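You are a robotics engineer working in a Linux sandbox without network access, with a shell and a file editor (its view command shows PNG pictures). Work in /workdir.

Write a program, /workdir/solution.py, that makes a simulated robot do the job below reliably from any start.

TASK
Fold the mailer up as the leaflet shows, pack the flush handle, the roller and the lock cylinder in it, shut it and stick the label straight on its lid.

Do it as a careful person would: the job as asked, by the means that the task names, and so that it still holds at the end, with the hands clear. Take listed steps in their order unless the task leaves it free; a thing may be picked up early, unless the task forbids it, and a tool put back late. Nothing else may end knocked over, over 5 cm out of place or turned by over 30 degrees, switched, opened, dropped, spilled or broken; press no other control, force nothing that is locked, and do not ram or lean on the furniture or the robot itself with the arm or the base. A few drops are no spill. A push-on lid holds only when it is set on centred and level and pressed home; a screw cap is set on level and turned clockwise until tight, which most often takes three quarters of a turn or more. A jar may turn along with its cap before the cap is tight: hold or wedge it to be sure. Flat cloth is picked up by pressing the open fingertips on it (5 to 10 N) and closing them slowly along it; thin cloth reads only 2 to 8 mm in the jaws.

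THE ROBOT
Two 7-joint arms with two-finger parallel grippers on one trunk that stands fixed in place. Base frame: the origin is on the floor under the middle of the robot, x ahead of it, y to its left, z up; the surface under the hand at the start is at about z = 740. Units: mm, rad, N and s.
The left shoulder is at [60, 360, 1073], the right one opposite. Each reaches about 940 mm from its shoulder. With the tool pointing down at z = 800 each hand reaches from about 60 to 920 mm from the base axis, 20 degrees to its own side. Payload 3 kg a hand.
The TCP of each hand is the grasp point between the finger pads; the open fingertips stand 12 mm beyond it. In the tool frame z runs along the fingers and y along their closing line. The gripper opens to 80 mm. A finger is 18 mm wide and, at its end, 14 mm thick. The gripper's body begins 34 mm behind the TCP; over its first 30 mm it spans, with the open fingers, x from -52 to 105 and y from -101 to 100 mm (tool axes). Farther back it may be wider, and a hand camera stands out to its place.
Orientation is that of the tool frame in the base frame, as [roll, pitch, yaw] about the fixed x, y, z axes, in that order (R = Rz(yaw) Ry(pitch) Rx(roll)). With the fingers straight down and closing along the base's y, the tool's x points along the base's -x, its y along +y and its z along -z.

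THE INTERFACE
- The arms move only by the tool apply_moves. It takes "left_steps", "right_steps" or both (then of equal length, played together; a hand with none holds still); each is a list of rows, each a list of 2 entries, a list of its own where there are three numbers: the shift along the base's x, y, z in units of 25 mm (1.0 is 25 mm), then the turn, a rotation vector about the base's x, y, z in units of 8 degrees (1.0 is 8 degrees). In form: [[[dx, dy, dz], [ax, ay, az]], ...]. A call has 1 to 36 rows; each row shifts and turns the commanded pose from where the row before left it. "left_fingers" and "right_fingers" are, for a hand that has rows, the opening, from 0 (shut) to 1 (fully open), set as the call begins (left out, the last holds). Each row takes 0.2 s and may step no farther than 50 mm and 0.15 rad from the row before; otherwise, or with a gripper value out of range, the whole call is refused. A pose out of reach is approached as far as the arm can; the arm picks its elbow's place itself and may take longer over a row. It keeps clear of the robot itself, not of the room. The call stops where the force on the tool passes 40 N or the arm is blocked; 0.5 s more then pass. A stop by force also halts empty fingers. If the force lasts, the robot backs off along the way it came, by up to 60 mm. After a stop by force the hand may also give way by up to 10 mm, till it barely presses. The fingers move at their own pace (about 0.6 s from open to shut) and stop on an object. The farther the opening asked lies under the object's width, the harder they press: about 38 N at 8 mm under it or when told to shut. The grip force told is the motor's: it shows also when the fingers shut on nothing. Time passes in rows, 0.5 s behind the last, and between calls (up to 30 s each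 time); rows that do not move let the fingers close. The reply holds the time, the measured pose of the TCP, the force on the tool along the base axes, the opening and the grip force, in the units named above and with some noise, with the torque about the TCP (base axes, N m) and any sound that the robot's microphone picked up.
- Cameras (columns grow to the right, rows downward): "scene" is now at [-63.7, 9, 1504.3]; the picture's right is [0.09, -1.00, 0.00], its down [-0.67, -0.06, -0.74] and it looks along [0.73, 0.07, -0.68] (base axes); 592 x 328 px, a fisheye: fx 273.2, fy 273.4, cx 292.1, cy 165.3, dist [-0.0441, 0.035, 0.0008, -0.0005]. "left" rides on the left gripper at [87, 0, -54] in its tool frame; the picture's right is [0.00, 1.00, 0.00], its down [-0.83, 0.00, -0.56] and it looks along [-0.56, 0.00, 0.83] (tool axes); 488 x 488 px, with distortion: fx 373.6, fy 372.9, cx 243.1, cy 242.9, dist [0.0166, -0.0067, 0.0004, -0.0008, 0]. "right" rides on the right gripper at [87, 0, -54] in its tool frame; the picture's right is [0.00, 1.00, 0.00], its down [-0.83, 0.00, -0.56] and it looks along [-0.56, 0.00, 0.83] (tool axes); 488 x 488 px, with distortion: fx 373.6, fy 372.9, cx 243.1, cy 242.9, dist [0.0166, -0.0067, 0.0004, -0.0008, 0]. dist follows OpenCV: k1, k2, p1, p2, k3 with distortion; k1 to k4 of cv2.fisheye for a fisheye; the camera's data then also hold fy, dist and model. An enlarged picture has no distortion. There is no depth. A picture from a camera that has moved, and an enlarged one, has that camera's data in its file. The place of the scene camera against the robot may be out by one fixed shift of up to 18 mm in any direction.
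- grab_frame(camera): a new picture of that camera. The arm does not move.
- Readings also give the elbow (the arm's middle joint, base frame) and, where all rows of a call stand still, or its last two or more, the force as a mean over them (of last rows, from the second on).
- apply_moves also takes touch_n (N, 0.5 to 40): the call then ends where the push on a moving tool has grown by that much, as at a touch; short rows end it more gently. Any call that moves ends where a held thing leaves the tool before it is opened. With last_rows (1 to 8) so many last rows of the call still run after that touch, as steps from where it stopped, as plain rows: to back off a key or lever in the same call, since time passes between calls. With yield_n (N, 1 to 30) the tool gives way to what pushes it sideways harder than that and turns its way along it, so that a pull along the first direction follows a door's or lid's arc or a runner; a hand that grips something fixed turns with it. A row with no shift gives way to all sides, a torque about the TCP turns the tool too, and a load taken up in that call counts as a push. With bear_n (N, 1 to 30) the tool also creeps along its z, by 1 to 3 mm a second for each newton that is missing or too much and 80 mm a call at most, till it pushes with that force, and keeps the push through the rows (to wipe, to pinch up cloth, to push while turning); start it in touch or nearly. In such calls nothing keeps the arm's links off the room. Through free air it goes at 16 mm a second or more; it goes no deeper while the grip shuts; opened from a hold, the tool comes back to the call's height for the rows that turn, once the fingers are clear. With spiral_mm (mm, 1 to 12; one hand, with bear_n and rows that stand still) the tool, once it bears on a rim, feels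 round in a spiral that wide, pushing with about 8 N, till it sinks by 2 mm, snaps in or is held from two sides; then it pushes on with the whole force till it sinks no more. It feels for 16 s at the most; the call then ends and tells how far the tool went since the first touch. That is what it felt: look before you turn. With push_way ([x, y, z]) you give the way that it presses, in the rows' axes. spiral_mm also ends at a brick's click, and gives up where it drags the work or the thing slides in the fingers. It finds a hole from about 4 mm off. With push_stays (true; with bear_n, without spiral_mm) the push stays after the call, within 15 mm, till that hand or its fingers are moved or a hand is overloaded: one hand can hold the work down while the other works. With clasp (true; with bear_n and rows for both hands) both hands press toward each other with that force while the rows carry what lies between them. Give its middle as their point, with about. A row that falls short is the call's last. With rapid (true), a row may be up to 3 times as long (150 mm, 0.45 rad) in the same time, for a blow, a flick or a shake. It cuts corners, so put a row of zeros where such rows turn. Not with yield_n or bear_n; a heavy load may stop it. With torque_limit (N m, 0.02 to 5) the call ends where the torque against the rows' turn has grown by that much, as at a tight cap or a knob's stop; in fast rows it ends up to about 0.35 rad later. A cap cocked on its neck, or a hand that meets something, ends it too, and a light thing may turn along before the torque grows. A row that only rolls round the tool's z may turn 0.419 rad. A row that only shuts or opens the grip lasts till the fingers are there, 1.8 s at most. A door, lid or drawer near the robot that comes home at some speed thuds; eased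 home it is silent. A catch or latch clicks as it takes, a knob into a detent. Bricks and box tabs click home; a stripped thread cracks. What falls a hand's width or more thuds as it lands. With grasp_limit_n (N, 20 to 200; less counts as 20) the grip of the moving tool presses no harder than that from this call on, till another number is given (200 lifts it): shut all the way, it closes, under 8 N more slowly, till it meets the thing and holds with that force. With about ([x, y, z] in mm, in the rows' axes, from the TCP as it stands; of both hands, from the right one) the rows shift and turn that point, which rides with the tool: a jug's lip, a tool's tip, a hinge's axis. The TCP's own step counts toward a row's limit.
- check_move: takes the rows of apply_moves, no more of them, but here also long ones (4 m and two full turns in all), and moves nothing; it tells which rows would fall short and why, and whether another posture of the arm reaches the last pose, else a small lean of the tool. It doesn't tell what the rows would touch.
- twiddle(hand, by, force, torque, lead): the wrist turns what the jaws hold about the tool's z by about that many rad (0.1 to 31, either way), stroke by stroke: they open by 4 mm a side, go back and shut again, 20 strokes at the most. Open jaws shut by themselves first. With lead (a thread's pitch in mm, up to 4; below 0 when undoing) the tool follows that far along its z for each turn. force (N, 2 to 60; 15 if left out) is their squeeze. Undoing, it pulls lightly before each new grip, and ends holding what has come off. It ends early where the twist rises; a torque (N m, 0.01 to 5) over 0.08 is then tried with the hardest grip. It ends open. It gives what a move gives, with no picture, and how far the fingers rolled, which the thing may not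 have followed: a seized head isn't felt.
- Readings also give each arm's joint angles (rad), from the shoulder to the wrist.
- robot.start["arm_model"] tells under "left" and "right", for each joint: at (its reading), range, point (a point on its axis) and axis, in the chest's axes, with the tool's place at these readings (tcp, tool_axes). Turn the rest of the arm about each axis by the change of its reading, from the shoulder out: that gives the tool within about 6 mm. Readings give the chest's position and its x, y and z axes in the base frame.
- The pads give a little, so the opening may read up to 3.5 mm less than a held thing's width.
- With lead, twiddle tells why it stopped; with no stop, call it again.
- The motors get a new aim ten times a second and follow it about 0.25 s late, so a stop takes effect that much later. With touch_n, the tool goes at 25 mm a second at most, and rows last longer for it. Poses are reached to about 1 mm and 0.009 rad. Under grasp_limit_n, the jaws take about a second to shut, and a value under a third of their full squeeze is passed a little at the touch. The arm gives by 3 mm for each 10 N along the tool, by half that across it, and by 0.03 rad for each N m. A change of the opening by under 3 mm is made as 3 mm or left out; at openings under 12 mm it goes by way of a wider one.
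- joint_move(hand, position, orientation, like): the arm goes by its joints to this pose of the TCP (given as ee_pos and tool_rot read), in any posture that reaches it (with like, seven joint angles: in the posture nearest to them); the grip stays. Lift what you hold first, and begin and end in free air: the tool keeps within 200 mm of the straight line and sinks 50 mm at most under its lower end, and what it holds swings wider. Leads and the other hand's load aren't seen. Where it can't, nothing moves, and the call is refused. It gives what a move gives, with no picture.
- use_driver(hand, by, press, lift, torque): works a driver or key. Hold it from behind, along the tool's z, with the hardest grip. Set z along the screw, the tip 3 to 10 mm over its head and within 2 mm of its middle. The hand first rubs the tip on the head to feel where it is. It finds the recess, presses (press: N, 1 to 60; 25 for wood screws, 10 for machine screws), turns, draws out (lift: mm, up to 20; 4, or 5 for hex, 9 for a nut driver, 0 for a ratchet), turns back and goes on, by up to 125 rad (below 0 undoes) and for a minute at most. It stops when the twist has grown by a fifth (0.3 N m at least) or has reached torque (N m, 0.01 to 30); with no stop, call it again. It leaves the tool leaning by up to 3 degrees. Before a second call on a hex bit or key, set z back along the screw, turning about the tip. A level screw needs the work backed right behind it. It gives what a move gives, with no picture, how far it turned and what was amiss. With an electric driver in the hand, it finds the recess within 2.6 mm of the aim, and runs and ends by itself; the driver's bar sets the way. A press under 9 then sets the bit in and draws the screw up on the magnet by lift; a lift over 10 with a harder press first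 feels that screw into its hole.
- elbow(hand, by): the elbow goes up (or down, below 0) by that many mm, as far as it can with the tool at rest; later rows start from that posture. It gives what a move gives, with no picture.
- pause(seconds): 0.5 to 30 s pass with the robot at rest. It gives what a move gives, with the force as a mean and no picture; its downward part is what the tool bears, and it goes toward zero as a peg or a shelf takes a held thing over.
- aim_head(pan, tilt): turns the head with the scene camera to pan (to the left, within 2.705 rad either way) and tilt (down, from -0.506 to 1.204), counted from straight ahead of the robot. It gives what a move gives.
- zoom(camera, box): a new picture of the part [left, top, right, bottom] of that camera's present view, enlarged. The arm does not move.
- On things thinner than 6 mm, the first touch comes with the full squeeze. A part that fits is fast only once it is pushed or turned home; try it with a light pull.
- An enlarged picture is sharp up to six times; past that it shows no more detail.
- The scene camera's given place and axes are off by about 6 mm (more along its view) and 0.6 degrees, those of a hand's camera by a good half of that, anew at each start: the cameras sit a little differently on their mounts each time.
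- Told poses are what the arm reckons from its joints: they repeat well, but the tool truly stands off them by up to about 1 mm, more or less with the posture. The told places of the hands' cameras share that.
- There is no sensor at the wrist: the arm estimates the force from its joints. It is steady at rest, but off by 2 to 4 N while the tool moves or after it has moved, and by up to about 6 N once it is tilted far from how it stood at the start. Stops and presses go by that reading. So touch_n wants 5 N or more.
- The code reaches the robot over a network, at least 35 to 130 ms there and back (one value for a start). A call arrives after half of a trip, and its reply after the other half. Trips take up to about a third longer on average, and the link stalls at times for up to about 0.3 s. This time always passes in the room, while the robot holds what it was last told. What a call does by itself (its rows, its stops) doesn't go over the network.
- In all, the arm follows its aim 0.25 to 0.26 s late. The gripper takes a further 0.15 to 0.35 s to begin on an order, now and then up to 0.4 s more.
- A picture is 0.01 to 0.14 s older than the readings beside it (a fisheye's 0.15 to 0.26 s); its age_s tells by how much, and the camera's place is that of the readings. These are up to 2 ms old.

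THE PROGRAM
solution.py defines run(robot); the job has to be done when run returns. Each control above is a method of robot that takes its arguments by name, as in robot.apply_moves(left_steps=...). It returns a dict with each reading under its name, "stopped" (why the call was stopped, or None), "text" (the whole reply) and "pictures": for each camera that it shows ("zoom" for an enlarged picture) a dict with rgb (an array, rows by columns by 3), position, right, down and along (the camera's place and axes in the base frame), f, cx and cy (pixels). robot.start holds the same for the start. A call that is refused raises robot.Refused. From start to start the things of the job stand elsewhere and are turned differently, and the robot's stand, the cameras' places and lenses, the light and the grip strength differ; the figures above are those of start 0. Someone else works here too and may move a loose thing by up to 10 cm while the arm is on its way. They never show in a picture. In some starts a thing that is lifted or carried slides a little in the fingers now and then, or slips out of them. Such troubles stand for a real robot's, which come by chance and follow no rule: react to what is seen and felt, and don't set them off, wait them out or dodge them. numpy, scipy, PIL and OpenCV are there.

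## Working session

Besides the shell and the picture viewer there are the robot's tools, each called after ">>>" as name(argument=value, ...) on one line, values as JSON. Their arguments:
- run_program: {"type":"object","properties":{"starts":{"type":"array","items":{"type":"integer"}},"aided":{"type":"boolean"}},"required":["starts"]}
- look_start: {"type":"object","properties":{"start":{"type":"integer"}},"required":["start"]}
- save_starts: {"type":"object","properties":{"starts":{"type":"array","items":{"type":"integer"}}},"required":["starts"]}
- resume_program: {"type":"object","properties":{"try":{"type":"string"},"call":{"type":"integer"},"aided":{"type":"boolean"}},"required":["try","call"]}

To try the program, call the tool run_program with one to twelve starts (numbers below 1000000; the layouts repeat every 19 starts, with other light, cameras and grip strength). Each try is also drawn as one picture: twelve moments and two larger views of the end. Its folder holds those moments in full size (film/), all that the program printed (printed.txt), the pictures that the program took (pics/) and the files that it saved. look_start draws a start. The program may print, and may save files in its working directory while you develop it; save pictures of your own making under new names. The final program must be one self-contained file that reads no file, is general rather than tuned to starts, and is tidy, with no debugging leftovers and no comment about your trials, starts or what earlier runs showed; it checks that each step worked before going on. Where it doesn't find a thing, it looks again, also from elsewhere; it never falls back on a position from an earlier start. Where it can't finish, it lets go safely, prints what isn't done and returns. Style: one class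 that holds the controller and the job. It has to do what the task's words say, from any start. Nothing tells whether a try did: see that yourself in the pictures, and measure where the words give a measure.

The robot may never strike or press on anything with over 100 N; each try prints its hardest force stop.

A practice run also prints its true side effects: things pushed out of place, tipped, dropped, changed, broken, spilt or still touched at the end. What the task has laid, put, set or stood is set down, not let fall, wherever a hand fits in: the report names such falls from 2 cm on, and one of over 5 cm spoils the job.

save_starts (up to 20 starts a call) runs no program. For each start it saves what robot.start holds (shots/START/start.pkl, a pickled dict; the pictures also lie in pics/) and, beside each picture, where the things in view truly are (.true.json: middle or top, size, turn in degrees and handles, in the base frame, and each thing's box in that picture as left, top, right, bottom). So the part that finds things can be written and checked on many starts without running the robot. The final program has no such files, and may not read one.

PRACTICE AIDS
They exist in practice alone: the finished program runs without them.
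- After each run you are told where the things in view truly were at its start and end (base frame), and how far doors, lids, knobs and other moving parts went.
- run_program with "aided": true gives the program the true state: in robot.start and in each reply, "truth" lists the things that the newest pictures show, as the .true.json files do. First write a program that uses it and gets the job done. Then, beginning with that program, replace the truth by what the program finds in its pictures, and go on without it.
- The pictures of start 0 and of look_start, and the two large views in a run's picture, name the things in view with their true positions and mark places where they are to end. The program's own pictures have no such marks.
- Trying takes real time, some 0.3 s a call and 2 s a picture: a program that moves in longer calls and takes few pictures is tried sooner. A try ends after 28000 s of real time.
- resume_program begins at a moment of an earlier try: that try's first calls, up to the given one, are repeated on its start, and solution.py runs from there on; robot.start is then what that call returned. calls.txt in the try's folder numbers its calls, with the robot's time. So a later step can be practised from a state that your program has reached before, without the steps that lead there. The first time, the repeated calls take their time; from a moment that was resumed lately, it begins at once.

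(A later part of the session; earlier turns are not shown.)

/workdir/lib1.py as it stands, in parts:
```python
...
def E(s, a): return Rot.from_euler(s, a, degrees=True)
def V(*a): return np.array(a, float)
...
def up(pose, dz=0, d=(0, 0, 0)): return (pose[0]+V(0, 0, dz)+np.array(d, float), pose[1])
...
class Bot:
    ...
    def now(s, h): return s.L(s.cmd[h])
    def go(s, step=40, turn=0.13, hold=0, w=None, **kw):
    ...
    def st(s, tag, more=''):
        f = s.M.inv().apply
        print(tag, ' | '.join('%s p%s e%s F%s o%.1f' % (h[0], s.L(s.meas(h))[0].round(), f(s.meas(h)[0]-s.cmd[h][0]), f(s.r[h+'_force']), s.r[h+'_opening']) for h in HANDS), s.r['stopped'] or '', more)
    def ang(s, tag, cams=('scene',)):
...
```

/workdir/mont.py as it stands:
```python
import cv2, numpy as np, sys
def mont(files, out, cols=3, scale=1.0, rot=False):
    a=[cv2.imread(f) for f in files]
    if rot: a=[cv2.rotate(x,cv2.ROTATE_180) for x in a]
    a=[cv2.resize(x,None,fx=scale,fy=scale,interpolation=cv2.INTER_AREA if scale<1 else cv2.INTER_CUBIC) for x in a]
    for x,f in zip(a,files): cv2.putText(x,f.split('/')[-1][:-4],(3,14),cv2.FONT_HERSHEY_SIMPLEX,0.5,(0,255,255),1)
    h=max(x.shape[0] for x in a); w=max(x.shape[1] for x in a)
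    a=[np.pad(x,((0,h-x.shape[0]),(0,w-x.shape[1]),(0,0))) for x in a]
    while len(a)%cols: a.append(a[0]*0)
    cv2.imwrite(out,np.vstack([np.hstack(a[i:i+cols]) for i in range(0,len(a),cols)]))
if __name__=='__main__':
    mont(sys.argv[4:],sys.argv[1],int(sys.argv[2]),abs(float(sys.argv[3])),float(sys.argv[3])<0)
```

>>> resume_program(try="runs/052_start10", call=117, aided=true)

```text
start 10: the program ran to its end; ended at 303 s after 34 calls; force stops 0; side effects: sp box left dust is still touched; sp box left back ear is still touched; sp box right side is still touched; sp box right inner is still touched; picture: runs/054_start10/film.png
truly, at the start (base frame, mm): mailer middle [531.0, -124.0, 741.0], turned -86.0 degrees; flush handle middle [750.0, 133.0, 748.0], turned 94.0 degrees; mailer inside top [535.0, -124.0, 743.0], turned -86.0 degrees; roller middle [375.0, 151.0, 748.0], turned 123.0 degrees; lock cylinder middle [467.0, 181.0, 747.0], turned -46.0 degrees; label middle [656.0, -441.0, 815.0], turned -95.0 degrees; mailer right outer wall middle [541.0, -262.0, 741.0], turned to -0.0 degrees (shut 90.0, open 0.0); mailer right front ear middle [456.0, -259.0, 741.0], turned to -0.0 degrees (shut 90.0, open 0.0); mailer right wall top middle [543.0, -295.0, 741.0], turned to 0.0 degrees (shut 90.0, open 0.0); mailer front wall middle [446.0, -130.0, 741.0], turned to 0.0 degrees (shut 90.0, open 0.0); mailer right inner wall middle [545.0, -327.0, 741.0], turned to 0.0 degrees (shut 90.0, open 0.0); mailer right back ear middle [625.0, -248.0, 741.0], turned to 0.0 degrees (shut 90.0, open 0.0); mailer back wall middle [617.0, -118.0, 741.0], turned to -0.0 degrees (shut 90.0, open 0.0); mailer right lid wing middle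 [710.0, -231.0, 741.0], turned to 0.0 degrees (shut 90.0, open 0.0); mailer lid middle [701.0, -113.0, 741.0], turned to -0.0 degrees (shut 90.0, open 0.0); mailer left front ear middle [438.0, 0.0, 741.0], turned to -0.0 degrees (shut 90.0, open 0.0)
truly, at the end (base frame, mm): mailer middle [493.0, -66.0, 742.0], turned -93.0 degrees; flush handle middle [750.0, 133.0, 748.0], turned 94.0 degrees; mailer inside top [497.0, -66.0, 743.0], turned -93.0 degrees; roller middle [372.0, 156.0, 748.0], turned 122.0 degrees; lock cylinder middle [467.0, 181.0, 747.0], turned -46.0 degrees; mailer right inner wall middle [489.0, -156.0, 782.0], turned to 108.6 degrees (shut 90.0, open 0.0); mailer right outer wall middle [488.0, -175.0, 771.0], turned to 88.1 degrees (shut 90.0, open 0.0); mailer left back ear middle [532.0, 46.0, 771.0], turned to 70.4 degrees (shut 90.0, open 0.0); mailer right wall top middle [488.0, -174.0, 803.0], turned to 39.9 degrees (shut 90.0, open 0.0); mailer right front ear middle [452.0, -169.0, 773.0], turned to 89.1 degrees (shut 90.0, open 0.0); mailer left outer wall middle [499.0, 72.0, 742.0], turned to 0.4 degrees (shut 90.0, open 0.0); mailer left front ear middle [462.0, 45.0, 773.0], turned to 79.8 degrees (shut 90.0, open 0.0); mailer left inner wall middle [501.0, 114.0, 771.0], turned to 74.8 degrees (shut 90.0, open 0.0); mailer left wall top middle [500.0, 105.0, 742.0], turned to 3.4 degrees (shut 90.0, open 0.0); mailer back wall middle [551.0, -68.0, 771.0], turned to 86.4 degrees (shut 90.0, open 0.0); mailer front wall middle [432.0, -63.0, 771.0], turned to 82.3 degrees (shut 90.0, open 0.0)
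truly, parts that move: mailer right outer wall turns from 90 (shut) to 0 (open) degrees: -0 at the start, -0 to 90.4 on the way, 88.1 at the end; mailer right front ear turns from 90 (shut) to 0 (open) degrees: -0 at the start, -0 to 90 on the way, 89.1 at the end; mailer right wall top turns from 90 (shut) to 0 (open) degrees: 0 at the start, 0 to 61 on the way, 39.9 at the end; mailer front wall turns from 90 (shut) to 0 (open) degrees: 0 at the start, 0 to 82.4 on the way, 82.3 at the end; mailer right inner wall turns from 90 (shut) to 0 (open) degrees: 0 at the start, 0 to 134.2 on the way, 108.6 at the end; mailer right back ear turns from 90 (shut) to 0 (open) degrees: 0 at the start, 0 to 0 on the way, 0 at the end; mailer back wall turns from 90 (shut) to 0 (open) degrees: -0 at the start, -0 to 87.3 on the way, 86.4 at the end; mailer right lid wing turns from 90 (shut) to 0 (open) degrees: 0 at the start, 0 to 0 on the way, 0 at the end
  [4] down: Rinner=111 Lbe=70 Rtop=9 Router=90 Rfe=90 Lfe=80 Linner=75 Ltop=3 Lwing=-4 front=82 back=87 @[ 1.1 -4.   1. ] yaw-1.0 tilt0
  [7] w37 38 0: Rinner=123 Rtop=10 @[ 1.1 -4.   1. ] yaw-1.0 tilt0
  [10] w30 28 3: Rinner=134 Rtop=13 @[ 0.1 -4.   1. ] yaw-1.0 tilt0
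call 11 l p[-119.   14.   36.] e[ 0.2 -0.5  4.5] F[ 0.  -1.9  3.3] o2.5 | r p[99. -8. 40.] e[-0.5  0.2  1. ] F[0.2 1.5 0. ] o23.2 stopped in row 4 (right hand): the held thing left the tool; the commanded pose is now the measured one 
  [13] w23 23 2: Rinner=130 Rtop=26 @[ 1.1 -4.   2. ] yaw-1.0 tilt0
call 14 l p[-119.   14.   36.] e[-0.2  0.2  0.2] F[ 1.5 -1.4  0.6] o2.5 | r p[102.  -8.  38.] e[0.2 0.3 1.4] F[-1.1 -0.2  0.9] o17.1 stopped in row 4 (right hand): the held thing left the tool; the commanded pose is now the measured one 
  [16] w17 17 1: Rinner=124 Rtop=43 @[ 1.1 -4.   2. ] yaw-1.0 tilt0
  [19] w12 12 5: Rtop=50 @[ 2.1 -4.   2. ] yaw-1.0 tilt0
call 20 l p[-119.   14.   36.] e[ 0.  -0.1 -0.1] F[ 0.7 -1.6  1.1] o2.5 | r p[105.  -7.  34.] e[0.2 1.1 0.8] F[0.2 1.4 0.8] o11.8 stopped in row 5 (right hand): the held thing left the tool; the commanded pose is now the measured one 
z21 l p[-119.   14.   36.] e[0. 0. 0.] F[ 0.7 -1.6  1.1] o2.5 | r p[105.  -7.  34.] e[0. 0. 0.] F[0.2 1.4 0.8] o11.8 stopped in row 5 (right hand): the held thing left the tool; the commanded pose is now the measured one 
  [22] z: Rinner=122 Rtop=53 @[ 1.1 -4.   2. ] yaw-1.0 tilt0
z16 l p[-119.   14.   36.] e[ 0.1 -0.1  0.1] F[ 0.5 -1.7  0.3] o2.5 | r p[105.  -7.  31.] e[0.  0.8 3.3] F[ 1.9 -0.5 10. ] o11.8  
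  [25] z:  @[ 1.1 -4.   2. ] yaw-1.0 tilt0
z12 l p[-119.   14.   37.] e[ 0.  -0.2  0.2] F[ 0.7 -1.5  0.3] o2.5 | r p[105.  -7.  31.] e[0.  0.9 7. ] F[ 3.4 -2.6 19.3] o12.1  
  [28] z: Rinner=118 Rtop=58 @[ 1.1 -4.   2. ] yaw-1.0 tilt0
shut l p[-120.   14.   37.] e[-0.2 -0.2  0.2] F[-1.2 -2.7 -0.2] o2.5 | r p[106.  -7.  31.] e[1.  0.9 7. ] F[ 5.1 -3.1 19.3] o9.0  
  [31] shut: Rtop=61 @[ 1.1 -4.   2. ] yaw-1.0 tilt0
  [34] open: Rinner=109 Router=88 Rtop=40 @[ 1.1 -5.   2. ] yaw-2.0 tilt0
```

```bash
cd /workdir; cat > exp.py <<'EOF'
def main(b):
    b.o = V(498, -65, 740); b.M = E('z', -91); b.strict = False
    b.cmd['left'] = up(b.cmd['left'], -4.5)
    h = 'right'; C = ('scene', 'right')
    p = b.now(h)
    for dz in (9, 11, 13, 15):
        b.go(**{h: up(p, -dz)}, step=3, hold=6); b.st('z%d' % dz); b.ang('z', C)
        if b.r['stopped']: break
    b.go(w={h: 0}, hold=8); b.st('shut'); b.ang('shut', C)
    b.robot.zoom(camera='left', box=[100, 100, 400, 400])
    b.go(**{h: up(p, 10)}, w={h: 34}, hold=5); b.ang('open', C)
EOF
cat lib1.py exp.py > solution.py
```

```text
(no output)
```

>>> resume_program(try="runs/054_start10", call=145, aided=true)

```text
start 10: the program ran to its end; ended at 304 s after 10 calls; force stops 1, the hardest at 43 N; side effects: sp box left dust is still touched; sp box left back ear is still touched; sp box right inner is still touched; picture: runs/055_start10/film.png
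truly, at the start (base frame, mm): mailer middle [531.0, -124.0, 741.0], turned -86.0 degrees; flush handle middle [750.0, 133.0, 748.0], turned 94.0 degrees; mailer inside top [535.0, -124.0, 743.0], turned -86.0 degrees; roller middle [375.0, 151.0, 748.0], turned 123.0 degrees; lock cylinder middle [467.0, 181.0, 747.0], turned -46.0 degrees; label middle [656.0, -441.0, 815.0], turned -95.0 degrees; mailer right outer wall middle [541.0, -262.0, 741.0], turned to -0.0 degrees (shut 90.0, open 0.0); mailer right front ear middle [456.0, -259.0, 741.0], turned to -0.0 degrees (shut 90.0, open 0.0); mailer right wall top middle [543.0, -295.0, 741.0], turned to 0.0 degrees (shut 90.0, open 0.0); mailer front wall middle [446.0, -130.0, 741.0], turned to 0.0 degrees (shut 90.0, open 0.0); mailer right inner wall middle [545.0, -327.0, 741.0], turned to 0.0 degrees (shut 90.0, open 0.0); mailer right back ear middle [625.0, -248.0, 741.0], turned to 0.0 degrees (shut 90.0, open 0.0); mailer back wall middle [617.0, -118.0, 741.0], turned to -0.0 degrees (shut 90.0, open 0.0); mailer right lid wing middle [710.0, -231.0, 741.0], turned to 0.0 degrees (shut 90.0, open 0.0); mailer lid middle [701.0, -113.0, 741.0], turned to -0.0 degrees (shut 90.0, open 0.0); mailer left front ear middle [438.0, 0.0, 741.0], turned to -0.0 degrees (shut 90.0, open 0.0)
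truly, at the end (base frame, mm): mailer middle [494.0, -67.0, 742.0], turned -92.0 degrees; flush handle middle [750.0, 133.0, 748.0], turned 94.0 degrees; mailer inside top [498.0, -67.0, 743.0], turned -92.0 degrees; roller middle [372.0, 156.0, 748.0], turned 122.0 degrees; lock cylinder middle [467.0, 181.0, 747.0], turned -46.0 degrees; label middle [656.0, -441.0, 815.0], turned -95.0 degrees; mailer right outer wall middle [491.0, -176.0, 771.0], turned to 89.0 degrees (shut 90.0, open 0.0); mailer right inner wall middle [492.0, -160.0, 779.0], turned to 112.4 degrees (shut 90.0, open 0.0); mailer left back ear middle [533.0, 46.0, 771.0], turned to 69.4 degrees (shut 90.0, open 0.0); mailer right wall top middle [491.0, -174.0, 803.0], turned to 44.7 degrees (shut 90.0, open 0.0); mailer right front ear middle [456.0, -171.0, 773.0], turned to 89.3 degrees (shut 90.0, open 0.0); mailer left outer wall middle [498.0, 71.0, 742.0], turned to 0.4 degrees (shut 90.0, open 0.0); mailer left front ear middle [462.0, 43.0, 773.0], turned to 79.8 degrees (shut 90.0, open 0.0); mailer left inner wall middle [499.0, 113.0, 771.0], turned to 74.8 degrees (shut 90.0, open 0.0); mailer left wall top middle [499.0, 104.0, 742.0], turned to 3.4 degrees (shut 90.0, open 0.0); mailer front wall middle [434.0, -65.0, 771.0], turned to 82.4 degrees (shut 90.0, open 0.0)
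truly, parts that move: mailer right outer wall turns from 90 (shut) to 0 (open) degrees: -0 at the start, -0 to 90.4 on the way, 89 at the end; mailer right front ear turns from 90 (shut) to 0 (open) degrees: -0 at the start, -0 to 89.9 on the way, 89.3 at the end; mailer right wall top turns from 90 (shut) to 0 (open) degrees: 0 at the start, 0 to 61.9 on the way, 44.7 at the end; mailer front wall turns from 90 (shut) to 0 (open) degrees: 0 at the start, 0 to 82.4 on the way, 82.4 at the end; mailer right inner wall turns from 90 (shut) to 0 (open) degrees: 0 at the start, 0 to 134.2 on the way, 112.4 at the end; mailer right back ear turns from 90 (shut) to 0 (open) degrees: 0 at the start, 0 to 0 on the way, 0 at the end; mailer back wall turns from 90 (shut) to 0 (open) degrees: -0 at the start, -0 to 86.7 on the way, 86.2 at the end; mailer right lid wing turns from 90 (shut) to 0 (open) degrees: 0 at the start, 0 to 0 on the way, 0 at the end
call 1 l p[-120.   15.   37.] e[-0.3  0.9  4.9] F[-1.3 -3.1  1.1] o2.5 | r p[105.  -5.  31.] e[-0.1  1.6  9.1] F[ 0.2 -0.4  3.3] o11.8 stopped in row 5 (right hand): the force on the tool passed its limit at 43 N (the readings are from after the stop); the commanded pose is now the measured one 
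z9 l p[-120.   15.   37.] e[0. 0. 0.] F[-1.3 -3.1  1.1] o2.5 | r p[105.  -5.  31.] e[0. 0. 0.] F[ 0.2 -0.4  3.3] o11.8 stopped in row 5 (right hand): the force on the tool passed its limit at 43 N (the readings are from after the stop); the commanded pose is now the measured one 
  [3] z: Router=90 Rinner=116 Lbe=70 Rtop=60 Rfe=90 Lfe=80 Linner=75 Ltop=3 front=82 back=86 @[ 1.1 -3.   2. ] yaw+0.0 tilt0
shut l p[-120.   15.   37.] e[ 0.1 -0.1  0. ] F[-2.4 -1.3 -0.1] o2.5 | r p[106.  -6.  31.] e[ 1.2 -0.2  0. ] F[1.9 1.4 6.6] o9.0  
  [6] shut: Rinner=118 Rtop=62 @[ 1.1 -3.   2. ] yaw+0.0 tilt0
  [9] open: Rinner=112 Rtop=45 @[ 2.1 -4.   2. ] yaw-1.0 tilt0
```

```bash
cd /workdir; ls runs/055_start10/pics | grep png | tail -12; python3 mont.py v/a.png 2 1.5 $(ls runs/055_start10/pics/*right.png | tail -2)
```

```text
184_right.png
186_scene.png
187_right.png
189_scene.png
190_right.png
191_zoom.png
193_scene.png
194_right.png
```

View /workdir/v/a.png

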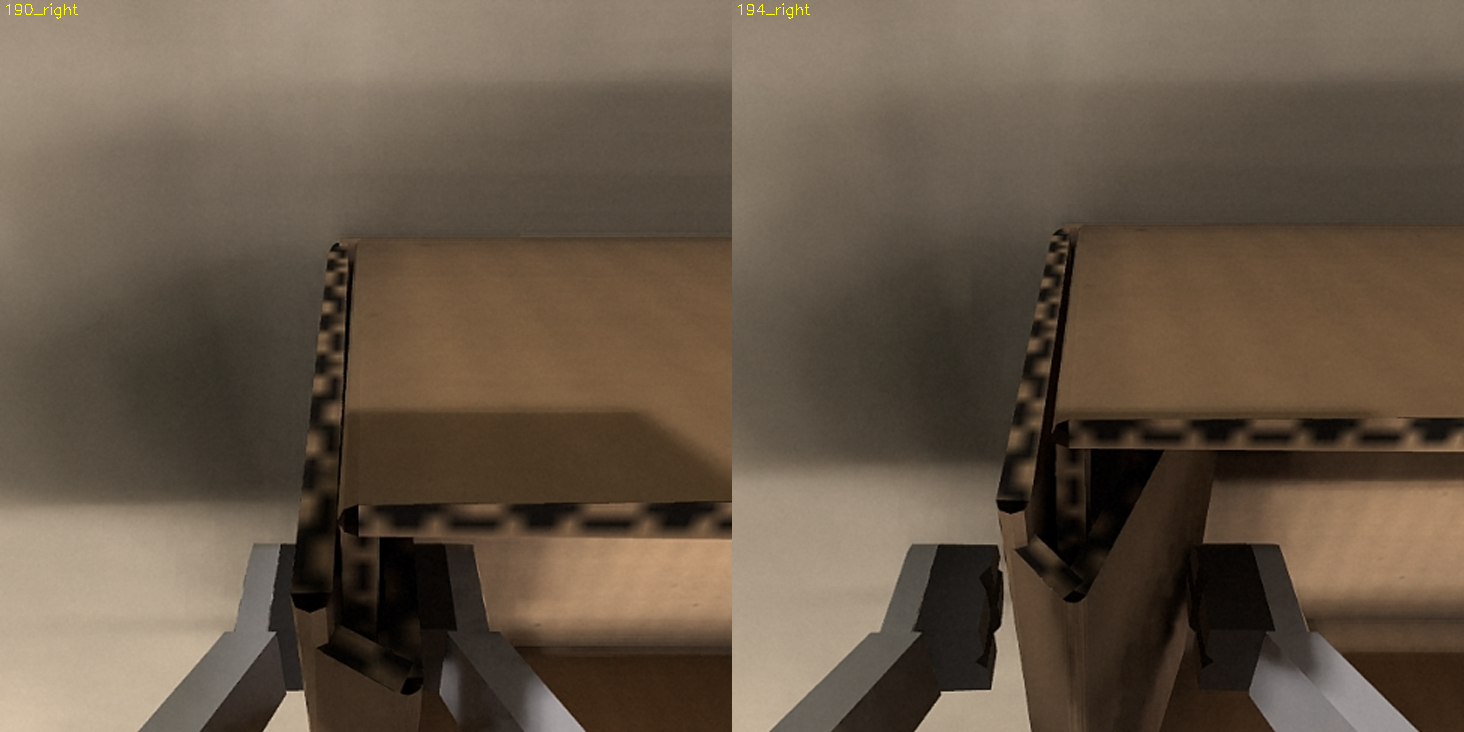

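```bash
cd /workdir; cat > exp.py <<'EOF'
def main(b):
    b.o = V(498, -65, 740); b.M = E('z', -91); b.strict = False
    h = 'right'; C = ('scene', 'right')
    Z = [[[0, 0, 0], [0, 0, 0]]]
    for n in (18, 24, 30):
        b.r = r = b.robot.apply_moves(right_steps=Z*15, bear_n=n, push_stays=True); b.st('bear%d' % n, r['text'][:0]); b.ang('z', C)
    print(r['text'][-700:])
    b.r = r = b.robot.apply_moves(right_steps=Z*15, bear_n=30, right_fingers=0, push_stays=True); b.st('shut'); b.ang('z', C)
EOF
cat lib1.py exp.py > solution.py
```

```text
(no output)
```

>>> resume_program(try="runs/054_start10", call=145, aided=true)

```text
start 10: the program ran to its end; ended at 313 s after 12 calls; force stops 0; side effects: sp box left dust is still touched; sp box left back ear is still touched; sp box right side is still touched; sp box right inner is still touched; sp box right roll is still touched; picture: runs/056_start10/film.png
truly, at the start (base frame, mm): mailer middle [531.0, -124.0, 741.0], turned -86.0 degrees; flush handle middle [750.0, 133.0, 748.0], turned 94.0 degrees; mailer inside top [535.0, -124.0, 743.0], turned -86.0 degrees; roller middle [375.0, 151.0, 748.0], turned 123.0 degrees; lock cylinder middle [467.0, 181.0, 747.0], turned -46.0 degrees; label middle [656.0, -441.0, 815.0], turned -95.0 degrees; mailer right outer wall middle [541.0, -262.0, 741.0], turned to -0.0 degrees (shut 90.0, open 0.0); mailer right front ear middle [456.0, -259.0, 741.0], turned to -0.0 degrees (shut 90.0, open 0.0); mailer right wall top middle [543.0, -295.0, 741.0], turned to 0.0 degrees (shut 90.0, open 0.0); mailer front wall middle [446.0, -130.0, 741.0], turned to 0.0 degrees (shut 90.0, open 0.0); mailer right inner wall middle [545.0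, -327.0, 741.0], turned to 0.0 degrees (shut 90.0, open 0.0); mailer right back ear middle [625.0, -248.0, 741.0], turned to 0.0 degrees (shut 90.0, open 0.0); mailer back wall middle [617.0, -118.0, 741.0], turned to -0.0 degrees (shut 90.0, open 0.0); mailer right lid wing middle [710.0, -231.0, 741.0], turned to 0.0 degrees (shut 90.0, open 0.0); mailer lid middle [701.0, -113.0, 741.0], turned to -0.0 degrees (shut 90.0, open 0.0); mailer left front ear middle [438.0, 0.0, 741.0], turned to -0.0 degrees (shut 90.0, open 0.0)
truly, at the end (base frame, mm): mailer middle [494.0, -66.0, 742.0], turned -91.0 degrees; flush handle middle [750.0, 133.0, 748.0], turned 94.0 degrees; mailer inside top [498.0, -66.0, 743.0], turned -91.0 degrees; roller middle [372.0, 156.0, 748.0], turned 122.0 degrees; lock cylinder middle [467.0, 181.0, 747.0], turned -46.0 degrees; mailer right outer wall middle [492.0, -175.0, 771.0], turned to 89.8 degrees (shut 90.0, open 0.0); mailer right inner wall middle [492.0, -167.0, 774.0], turned to 108.4 degrees (shut 90.0, open 0.0); mailer left back ear middle [532.0, 46.0, 772.0], turned to 69.5 degrees (shut 90.0, open 0.0); mailer right wall top middle [492.0, -171.0, 802.0], turned to 69.7 degrees (shut 90.0, open 0.0); mailer right front ear middle [456.0, -170.0, 773.0], turned to 89.6 degrees (shut 90.0, open 0.0); mailer left outer wall middle [498.0, 72.0, 742.0], turned to 0.4 degrees (shut 90.0, open 0.0); mailer left front ear middle [461.0, 44.0, 773.0], turned to 79.8 degrees (shut 90.0, open 0.0); mailer left inner wall middle [499.0, 114.0, 772.0], turned to 74.7 degrees (shut 90.0, open 0.0); mailer left wall top middle [499.0, 105.0, 743.0], turned to 3.4 degrees (shut 90.0, open 0.0); mailer front wall middle [434.0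, -65.0, 771.0], turned to 82.5 degrees (shut 90.0, open 0.0); mailer back wall middle [553.0, -68.0, 771.0], turned to 86.6 degrees (shut 90.0, open 0.0)
truly, parts that move: mailer right outer wall turns from 90 (shut) to 0 (open) degrees: -0 at the start, -0 to 90.2 on the way, 89.8 at the end; mailer right front ear turns from 90 (shut) to 0 (open) degrees: -0 at the start, -0 to 89.7 on the way, 89.6 at the end; mailer right wall top turns from 90 (shut) to 0 (open) degrees: 0 at the start, 0 to 69.9 on the way, 69.7 at the end; mailer front wall turns from 90 (shut) to 0 (open) degrees: 0 at the start, 0 to 82.5 on the way, 82.5 at the end; mailer right inner wall turns from 90 (shut) to 0 (open) degrees: 0 at the start, 0 to 117.6 on the way, 108.4 at the end; mailer right back ear turns from 90 (shut) to 0 (open) degrees: 0 at the start, 0 to 89.5 on the way, 89.5 at the end; mailer back wall turns from 90 (shut) to 0 (open) degrees: -0 at the start, -0 to 86.7 on the way, 86.6 at the end; mailer right lid wing turns from 90 (shut) to 0 (open) degrees: 0 at the start, 0 to 0 on the way, 0 at the end
bear18 l p[-119.   14.   37.] e[0.  0.  0.1] F[ 0.4 -1.8  0.6] o2.5 | r p[105.  -7.  31.] e[-0.   0.1 -0.3] F[ 3.3 -2.6 19.6] o12.1  
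  [2] z: Router=90 Rinner=114 Lbe=70 Rtop=62 Rfe=90 Lfe=80 Linner=75 Ltop=3 front=82 back=87 @[ 1.1 -4.   2. ] yaw-1.0 tilt0
bear24 l p[-119.   14.   37.] e[-0.1 -0.1  0.2] F[ 0.1 -1.7  0.7] o2.5 | r p[105.  -7.  30.] e[-0.   0.4 -1.3] F[ 3.5 -3.  23.5] o12.7  
  [4] z: Rinner=106 Rtop=70 Rbe=90 @[ 1.1 -4.   2. ] yaw-1.0 tilt0
bear30 l p[-119.   14.   37.] e[-0.1 -0.1  0.1] F[-0.4 -2.4  0.6] o2.5 | r p[105.  -7.  30.] e[-0.1  0.5 -1.4] F[ 4.1 -1.4 28. ] o12.7  
  [6] z:  @[ 1.1 -4.   2. ] yaw-1.0 tilt0

left_finger_force: 34.7
left_joint angles: [0.827, 0.536, -0.176, 2.297, 0.34, 0.15, -0.033]
left_elbow: [227.0, 200.0, 1302.9]
right_ee_pos: [489.6, -169.6, 769.8]
right_tool_rot: [-3.141, 0.011, 3.12]
right_force: [-1.5, -4.1, 28.0]
right_mean force: [-2.44, -4.38, 29.6]
right_still pressing with: 30
right_torque: [0.02, 0.16, -0.03]
right_opening: 12.7
right_finger_force: 4.7
right_joint angles: [0.986, 0.492, -0.456, 2.426, 0.681, 0.328, -0.054]
right_elbow: [208.9, -200.9, 1317.1]
right joints allow a turn about the tool's z of: [1.047, -4.887]
chest position: [-0.5, 0.0, 1072.9]
chest axes: [[1.0, 0.0, 0.0005], [0.0, 1.0, -0.0001], [-0.0005, 0.0001, 1.0]]
head pan, tilt: [0.091, 0.77]
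shut l p[-120.   14.   37.] e[-0.3 -0.3  0.6] F[-0.7 -2.8  1.9] o2.5 | r p[105.  -7.  30.] e[ 0.6  0.5 -1.4] F[ 4.5 -1.5 28.1] o10.5  
  [8] z: Rinner=108 @[ 1.1 -4.   2. ] yaw+0.0 tilt0
```

```bash
cd /workdir; cat > exp.py <<'EOF'
def main(b):
    b.o = V(498, -65, 740); b.M = E('z', -91); b.strict = False
    h = 'right'; C = ('scene', 'right')
    Z = [[[0, 0, 0], [0, 0, 0]]]
    def S(r): return [l for l in r['text'].split('\n') if any(k in l for k in ('sound', 'click', 'heard', 'mic'))]
    b.r = r = b.robot.apply_moves(right_steps=[[[0, 0, 0.25], [0, 0, 0]]]+Z*8, right_fingers=0, grasp_limit_n=20); b.st('shut', S(r)); b.ang('z', C)
    for n in (18, 24, 30):
        b.r = r = b.robot.apply_moves(right_steps=Z*15, bear_n=n, push_stays=True); b.st('bear%d' % n, S(r)); b.ang('z', C)
    b.r = r = b.robot.apply_moves(right_steps=Z*15, bear_n=30, right_fingers=0, grasp_limit_n=200, push_stays=True); b.st('shut', S(r)); b.ang('z', C)
    b.r = r = b.robot.apply_moves(right_steps=[[[0, 0, 0.5], [0, 0, 0]]]+Z*8, right_fingers=0.4); b.st('open', S(r)); b.ang('z', C)
    print([(t['name'], t.get('size')) for t in b.T.values() if 'right' in t['name']])
EOF
cat lib1.py exp.py > solution.py
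```

```text
(no output)
```

>>> resume_program(try="runs/054_start10", call=145, aided=true)

```text
start 10: the program ran to its end; ended at 318 s after 18 calls; force stops 0; side effects: sp box left dust is still touched; sp box left back ear is still touched; sp box right inner is still touched; picture: runs/057_start10/film.png
truly, at the start (base frame, mm): mailer middle [531.0, -124.0, 741.0], turned -86.0 degrees; flush handle middle [750.0, 133.0, 748.0], turned 94.0 degrees; mailer inside top [535.0, -124.0, 743.0], turned -86.0 degrees; roller middle [375.0, 151.0, 748.0], turned 123.0 degrees; lock cylinder middle [467.0, 181.0, 747.0], turned -46.0 degrees; label middle [656.0, -441.0, 815.0], turned -95.0 degrees; mailer right outer wall middle [541.0, -262.0, 741.0], turned to -0.0 degrees (shut 90.0, open 0.0); mailer right front ear middle [456.0, -259.0, 741.0], turned to -0.0 degrees (shut 90.0, open 0.0); mailer right wall top middle [543.0, -295.0, 741.0], turned to 0.0 degrees (shut 90.0, open 0.0); mailer front wall middle [446.0, -130.0, 741.0], turned to 0.0 degrees (shut 90.0, open 0.0); mailer right inner wall middle [545.0, -327.0, 741.0], turned to 0.0 degrees (shut 90.0, open 0.0); mailer right back ear middle [625.0, -248.0, 741.0], turned to 0.0 degrees (shut 90.0, open 0.0); mailer back wall middle [617.0, -118.0, 741.0], turned to -0.0 degrees (shut 90.0, open 0.0); mailer right lid wing middle [710.0, -231.0, 741.0], turned to 0.0 degrees (shut 90.0, open 0.0); mailer lid middle [701.0, -113.0, 741.0], turned to -0.0 degrees (shut 90.0, open 0.0); mailer left front ear middle [438.0, 0.0, 741.0], turned to -0.0 degrees (shut 90.0, open 0.0)
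truly, at the end (base frame, mm): mailer middle [494.0, -66.0, 742.0], turned -92.0 degrees; flush handle middle [750.0, 133.0, 748.0], turned 94.0 degrees; mailer inside top [498.0, -67.0, 743.0], turned -92.0 degrees; roller middle [372.0, 156.0, 748.0], turned 122.0 degrees; lock cylinder middle [467.0, 181.0, 747.0], turned -46.0 degrees; label middle [656.0, -441.0, 815.0], turned -95.0 degrees; mailer right outer wall middle [490.0, -175.0, 771.0], turned to 89.5 degrees (shut 90.0, open 0.0); mailer right inner wall middle [490.0, -161.0, 778.0], turned to 115.0 degrees (shut 90.0, open 0.0); mailer left back ear middle [532.0, 46.0, 771.0], turned to 69.8 degrees (shut 90.0, open 0.0); mailer right wall top middle [490.0, -173.0, 803.0], turned to 47.6 degrees (shut 90.0, open 0.0); mailer right front ear middle [454.0, -170.0, 773.0], turned to 89.4 degrees (shut 90.0, open 0.0); mailer left outer wall middle [498.0, 72.0, 742.0], turned to 0.4 degrees (shut 90.0, open 0.0); mailer left front ear middle [462.0, 44.0, 773.0], turned to 79.8 degrees (shut 90.0, open 0.0); mailer left inner wall middle [500.0, 113.0, 771.0], turned to 74.7 degrees (shut 90.0, open 0.0); mailer left wall top middle [500.0, 104.0, 742.0], turned to 3.4 degrees (shut 90.0, open 0.0); mailer front wall middle [433.0, -64.0, 771.0], turned to 82.4 degrees (shut 90.0, open 0.0)
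truly, parts that move: mailer right outer wall turns from 90 (shut) to 0 (open) degrees: -0 at the start, -0 to 90.4 on the way, 89.5 at the end; mailer right front ear turns from 90 (shut) to 0 (open) degrees: -0 at the start, -0 to 90 on the way, 89.4 at the end; mailer right wall top turns from 90 (shut) to 0 (open) degrees: 0 at the start, 0 to 61.5 on the way, 47.6 at the end; mailer front wall turns from 90 (shut) to 0 (open) degrees: 0 at the start, 0 to 82.4 on the way, 82.4 at the end; mailer right inner wall turns from 90 (shut) to 0 (open) degrees: 0 at the start, 0 to 119.6 on the way, 115 at the end; mailer right back ear turns from 90 (shut) to 0 (open) degrees: 0 at the start, 0 to 0 on the way, 0 at the end; mailer back wall turns from 90 (shut) to 0 (open) degrees: -0 at the start, -0 to 86.7 on the way, 86.4 at the end; mailer right lid wing turns from 90 (shut) to 0 (open) degrees: 0 at the start, 0 to 0 on the way, 0 at the end
shut l p[-119.   14.   37.] e[-0.2  0.2 -0.1] F[-2.  -2.9  0.3] o2.5 | r p[105.  -8.  31.] e[ 0.5 -0.5  0. ] F[3.5 1.4 3.2] o9.0  []
  [2] z: Router=90 Rinner=120 Lbe=70 Rtop=60 Rfe=90 Lfe=80 Linner=75 Ltop=3 front=82 back=87 @[ 1.1 -4.   1. ] yaw-1.0 tilt0
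bear18 l p[-120.   14.   37.] e[-0.3 -0.   0. ] F[-2.6 -2.4 -0.1] o2.5 | r p[105.  -7.  31.] e[ 0.4 -0.4 -0.1] F[ 6.5 -3.8 17.7] o9.0  []
  [4] z:  @[ 1.1 -4.   2. ] yaw-1.0 tilt0
bear24 l p[-120.   14.   37.] e[-0.4 -0.   0. ] F[-2.6 -2.5  0. ] o2.5 | r p[105.  -7.  31.] e[ 0.3 -0.3 -0.1] F[ 7.2 -3.3 23. ] o9.0  []
  [6] z:  @[ 1.1 -4.   2. ] yaw-1.0 tilt0
bear30 l p[-120.   14.   37.] e[-0.5 -0.   0.2] F[-3.  -2.2  0.2] o2.5 | r p[105.  -7.  31.] e[ 0.2 -0.2 -0.2] F[ 8.4 -5.5 31.3] o9.0  []
  [8] z:  @[ 0.1 -4.   2. ] yaw-1.0 tilt0
shut l p[-120.   14.   37.] e[-0.7 -0.   0.4] F[-3.3 -2.2  0.3] o2.5 | r p[105.  -7.  31.] e[ 0.1  0.  -0.3] F[ 8.2 -5.3 31. ] o9.0  []
  [10] z: Rtop=62 @[ 0.1 -4.   2. ] yaw-1.0 tilt0
open l p[-119.   14.   37.] e[0.2 0.1 0.1] F[-0.5 -1.5  0.6] o2.5 | r p[105.  -8.  32.] e[ 0.1 -1.3  1.1] F[0.4 0.1 0.8] o31.9  []
  [12] z: Rinner=115 Rtop=48 @[ 1.1 -4.   2. ] yaw-1.0 tilt0
[('mailer right outer wall', None), ('mailer right inner wall', None), ('mailer right wall top', None), ('mailer right front ear', None)]
```

```bash
cd /workdir; cat > exp.py <<'EOF'
def main(b):
    b.o = V(498, -65, 740); b.M = E('z', -91); b.strict = False
    h = 'right'; C = ('scene', 'right')
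    Z = [[[0, 0, 0], [0, 0, 0]]]
    def S(r): return [l for l in r['text'].split('\n') if any(k in l for k in ('sound', 'click', 'heard', 'mic'))]
    b.r = r = b.robot.apply_moves(right_steps=[[[0, 0.28, 0.25], [0, 0, 0]]]+Z*8, right_fingers=26/80); b.st('26', S(r)); b.ang('z', C)
    for n in (20, 30):
        b.r = r = b.robot.apply_moves(right_steps=Z*15, bear_n=n, push_stays=True); b.st('bear%d' % n, S(r)); b.ang('z', C)
    for w, dy in ((20, 3), (15, 2.5), (12, 1.5), (0, 1)):
        b.r = r = b.robot.apply_moves(right_steps=[[[0, -dy/25, 0], [0, 0, 0]]]+Z*15, bear_n=30, right_fingers=w/80, push_stays=True); b.st('w%d' % w, S(r)); b.ang('z', C)
    b.r = r = b.robot.apply_moves(right_steps=[[[0, 0, 0.5], [0, 0, 0]]]+Z*8, right_fingers=0.4); b.st('open', S(r)); b.ang('z', C)
EOF
cat lib1.py exp.py > solution.py
```

```text
(no output)
```

>>> resume_program(try="runs/054_start10", call=145, aided=true)

```text
start 10: the program ran to its end; ended at 323 s after 24 calls; force stops 1, the hardest at 40 N; side effects: sp box left dust is still touched; sp box left back ear is still touched; sp box right inner is still touched; picture: runs/058_start10/film.png
truly, at the start (base frame, mm): mailer middle [531.0, -124.0, 741.0], turned -86.0 degrees; flush handle middle [750.0, 133.0, 748.0], turned 94.0 degrees; mailer inside top [535.0, -124.0, 743.0], turned -86.0 degrees; roller middle [375.0, 151.0, 748.0], turned 123.0 degrees; lock cylinder middle [467.0, 181.0, 747.0], turned -46.0 degrees; label middle [656.0, -441.0, 815.0], turned -95.0 degrees; mailer right outer wall middle [541.0, -262.0, 741.0], turned to -0.0 degrees (shut 90.0, open 0.0); mailer right front ear middle [456.0, -259.0, 741.0], turned to -0.0 degrees (shut 90.0, open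 0.0); mailer right wall top middle [543.0, -295.0, 741.0], turned to 0.0 degrees (shut 90.0, open 0.0); mailer front wall middle [446.0, -130.0, 741.0], turned to 0.0 degrees (shut 90.0, open 0.0); mailer right inner wall middle [545.0, -327.0, 741.0], turned to 0.0 degrees (shut 90.0, open 0.0); mailer right back ear middle [625.0, -248.0, 741.0], turned to 0.0 degrees (shut 90.0, open 0.0); mailer back wall middle [617.0, -118.0, 741.0], turned to -0.0 degrees (shut 90.0, open 0.0); mailer right lid wing middle [710.0, -231.0, 741.0], turned to 0.0 degrees (shut 90.0, open 0.0); mailer lid middle [701.0, -113.0, 741.0], turned to -0.0 degrees (shut 90.0, open 0.0); mailer left front ear middle [438.0, 0.0, 741.0], turned to -0.0 degrees (shut 90.0, open 0.0)
truly, at the end (base frame, mm): mailer middle [494.0, -66.0, 741.0], turned -92.0 degrees; flush handle middle [750.0, 133.0, 748.0], turned 94.0 degrees; mailer inside top [498.0, -66.0, 743.0], turned -92.0 degrees; roller middle [372.0, 156.0, 748.0], turned 122.0 degrees; lock cylinder middle [467.0, 181.0, 747.0], turned -46.0 degrees; label middle [656.0, -441.0, 815.0], turned -95.0 degrees; mailer right outer wall middle [490.0, -175.0, 771.0], turned to 88.5 degrees (shut 90.0, open 0.0); mailer right inner wall middle [491.0, -159.0, 777.0], turned to 101.2 degrees (shut 90.0, open 0.0); mailer left back ear middle [533.0, 47.0, 771.0], turned to 70.0 degrees (shut 90.0, open 0.0); mailer right wall top middle [490.0, -172.0, 802.0], turned to 59.4 degrees (shut 90.0, open 0.0); mailer right back ear middle [524.0, -172.0, 771.0], turned to 89.3 degrees (shut 90.0, open 0.0); mailer right front ear middle [455.0, -170.0, 772.0], turned to 89.2 degrees (shut 90.0, open 0.0); mailer left outer wall middle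 [499.0, 72.0, 742.0], turned to 0.3 degrees (shut 90.0, open 0.0); mailer left front ear middle [463.0, 45.0, 772.0], turned to 79.8 degrees (shut 90.0, open 0.0); mailer left inner wall middle [500.0, 114.0, 771.0], turned to 74.7 degrees (shut 90.0, open 0.0); mailer left wall top middle [500.0, 105.0, 742.0], turned to 3.4 degrees (shut 90.0, open 0.0)
truly, parts that move: mailer right outer wall turns from 90 (shut) to 0 (open) degrees: -0 at the start, -0 to 90.5 on the way, 88.5 at the end; mailer right front ear turns from 90 (shut) to 0 (open) degrees: -0 at the start, -0 to 90.1 on the way, 89.2 at the end; mailer right wall top turns from 90 (shut) to 0 (open) degrees: 0 at the start, 0 to 85 on the way, 59.4 at the end; mailer front wall turns from 90 (shut) to 0 (open) degrees: 0 at the start, 0 to 84 on the way, 84 at the end; mailer right inner wall turns from 90 (shut) to 0 (open) degrees: 0 at the start, 0 to 117.6 on the way, 101.2 at the end; mailer right back ear turns from 90 (shut) to 0 (open) degrees: 0 at the start, 0 to 91.2 on the way, 89.3 at the end; mailer back wall turns from 90 (shut) to 0 (open) degrees: -0 at the start, -0 to 86.7 on the way, 86.3 at the end; mailer right lid wing turns from 90 (shut) to 0 (open) degrees: 0 at the start, 0 to 0 on the way, 0 at the end
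26 l p[-119.   14.   37.] e[-0.2  0.2  0. ] F[-1.  -2.6  0.7] o2.5 | r p[98. -8. 32.] e[-6.5 -0.8  0.6] F[0.6 1.5 3.4] o26.0  []
  [2] z: Rinner=108 Router=90 Lbe=70 Rtop=52 Rfe=90 Lfe=80 Linner=75 Ltop=3 front=82 back=86 Rbe=90 @[ 1.1 -4.   1. ] yaw-1.0 tilt0
bear20 l p[-120.   14.   37.] e[-1.   0.1 -0.1] F[-3.2 -1.2  0.1] o2.5 | r p[99. -7. 29.] e[-6.3 -0.2 -2.3] F[ 5.5 -0.1 18.9] o26.4  []
  [4] z: Rinner=82 Rtop=81 @[ 0.1 -4.   1. ] yaw-1.0 tilt0
bear30 l p[-120.   14.   37.] e[-1.1  0.1 -0.1] F[-3.2 -0.7 -0.1] o2.5 | r p[98. -7. 28.] e[-6.5  0.2 -3. ] F[ 6.7 -3.3 30.1] o26.4  []
  [6] z: Rinner=80 Rtop=84 front=84 @[ 0.1 -4.   1. ] yaw-1.0 tilt0
w20 l p[-120.   14.   37.] e[-1.1  0.1 -0.1] F[-3.  -1.3  0.3] o2.5 | r p[99. -7. 28.] e[-6.2  0.2 -3. ] F[-0.1 -1.6 27.8] o22.0  []
  [8] z:  @[ 0.1 -3.   1. ] yaw-1.0 tilt0
w15 l p[-122.   14.   37.] e[-2.5  0.5  0.1] F[-3.1  1.7 -0.9] o2.5 | r p[101.  -7.  30.] e[-4.2  0.2 -1.2] F[ 4.6 -2.9  6. ] o14.3 stopped in row 2 (right hand): the force on the tool passed its limit at 40 N (the readings are from after the stop); the commanded pose is now the measured one []
  [10] z: Rinner=102 Rtop=72 @[-1.9 -3.   2. ] yaw-1.0 tilt0
w12 l p[-122.   14.   37.] e[-2.5  0.3  0.4] F[-3.1  2.4 -0.8] o2.5 | r p[101.  -7.  30.] e[-4.   0.5 -1.3] F[ 4.9 -7.2 30.3] o13.9  []
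  [12] z:  @[-1.9 -3.   2. ] yaw-1.0 tilt0
w0 l p[-122.   15.   37.] e[-2.3  0.7  0.4] F[-3.9  1.4  0.8] o2.5 | r p[101.  -6.  30.] e[-3.5  0.6 -1.6] F[ 4.9 -7.  30.9] o12.7  []
  [14] z: Rinner=104 @[-1.9 -3.   2. ] yaw-1.0 tilt0
open l p[-120.   15.   37.] e[-0.4  0.6  0.1] F[ 0.7 -2.4  1.6] o2.5 | r p[102.  -6.  32.] e[-3.1  1.2  0.4] F[-0.2  0.3  0.4] o31.9  []
  [16] z: Router=88 Rinner=101 Rtop=59 @[ 1.1 -4.   1. ] yaw-1.0 tilt0
```

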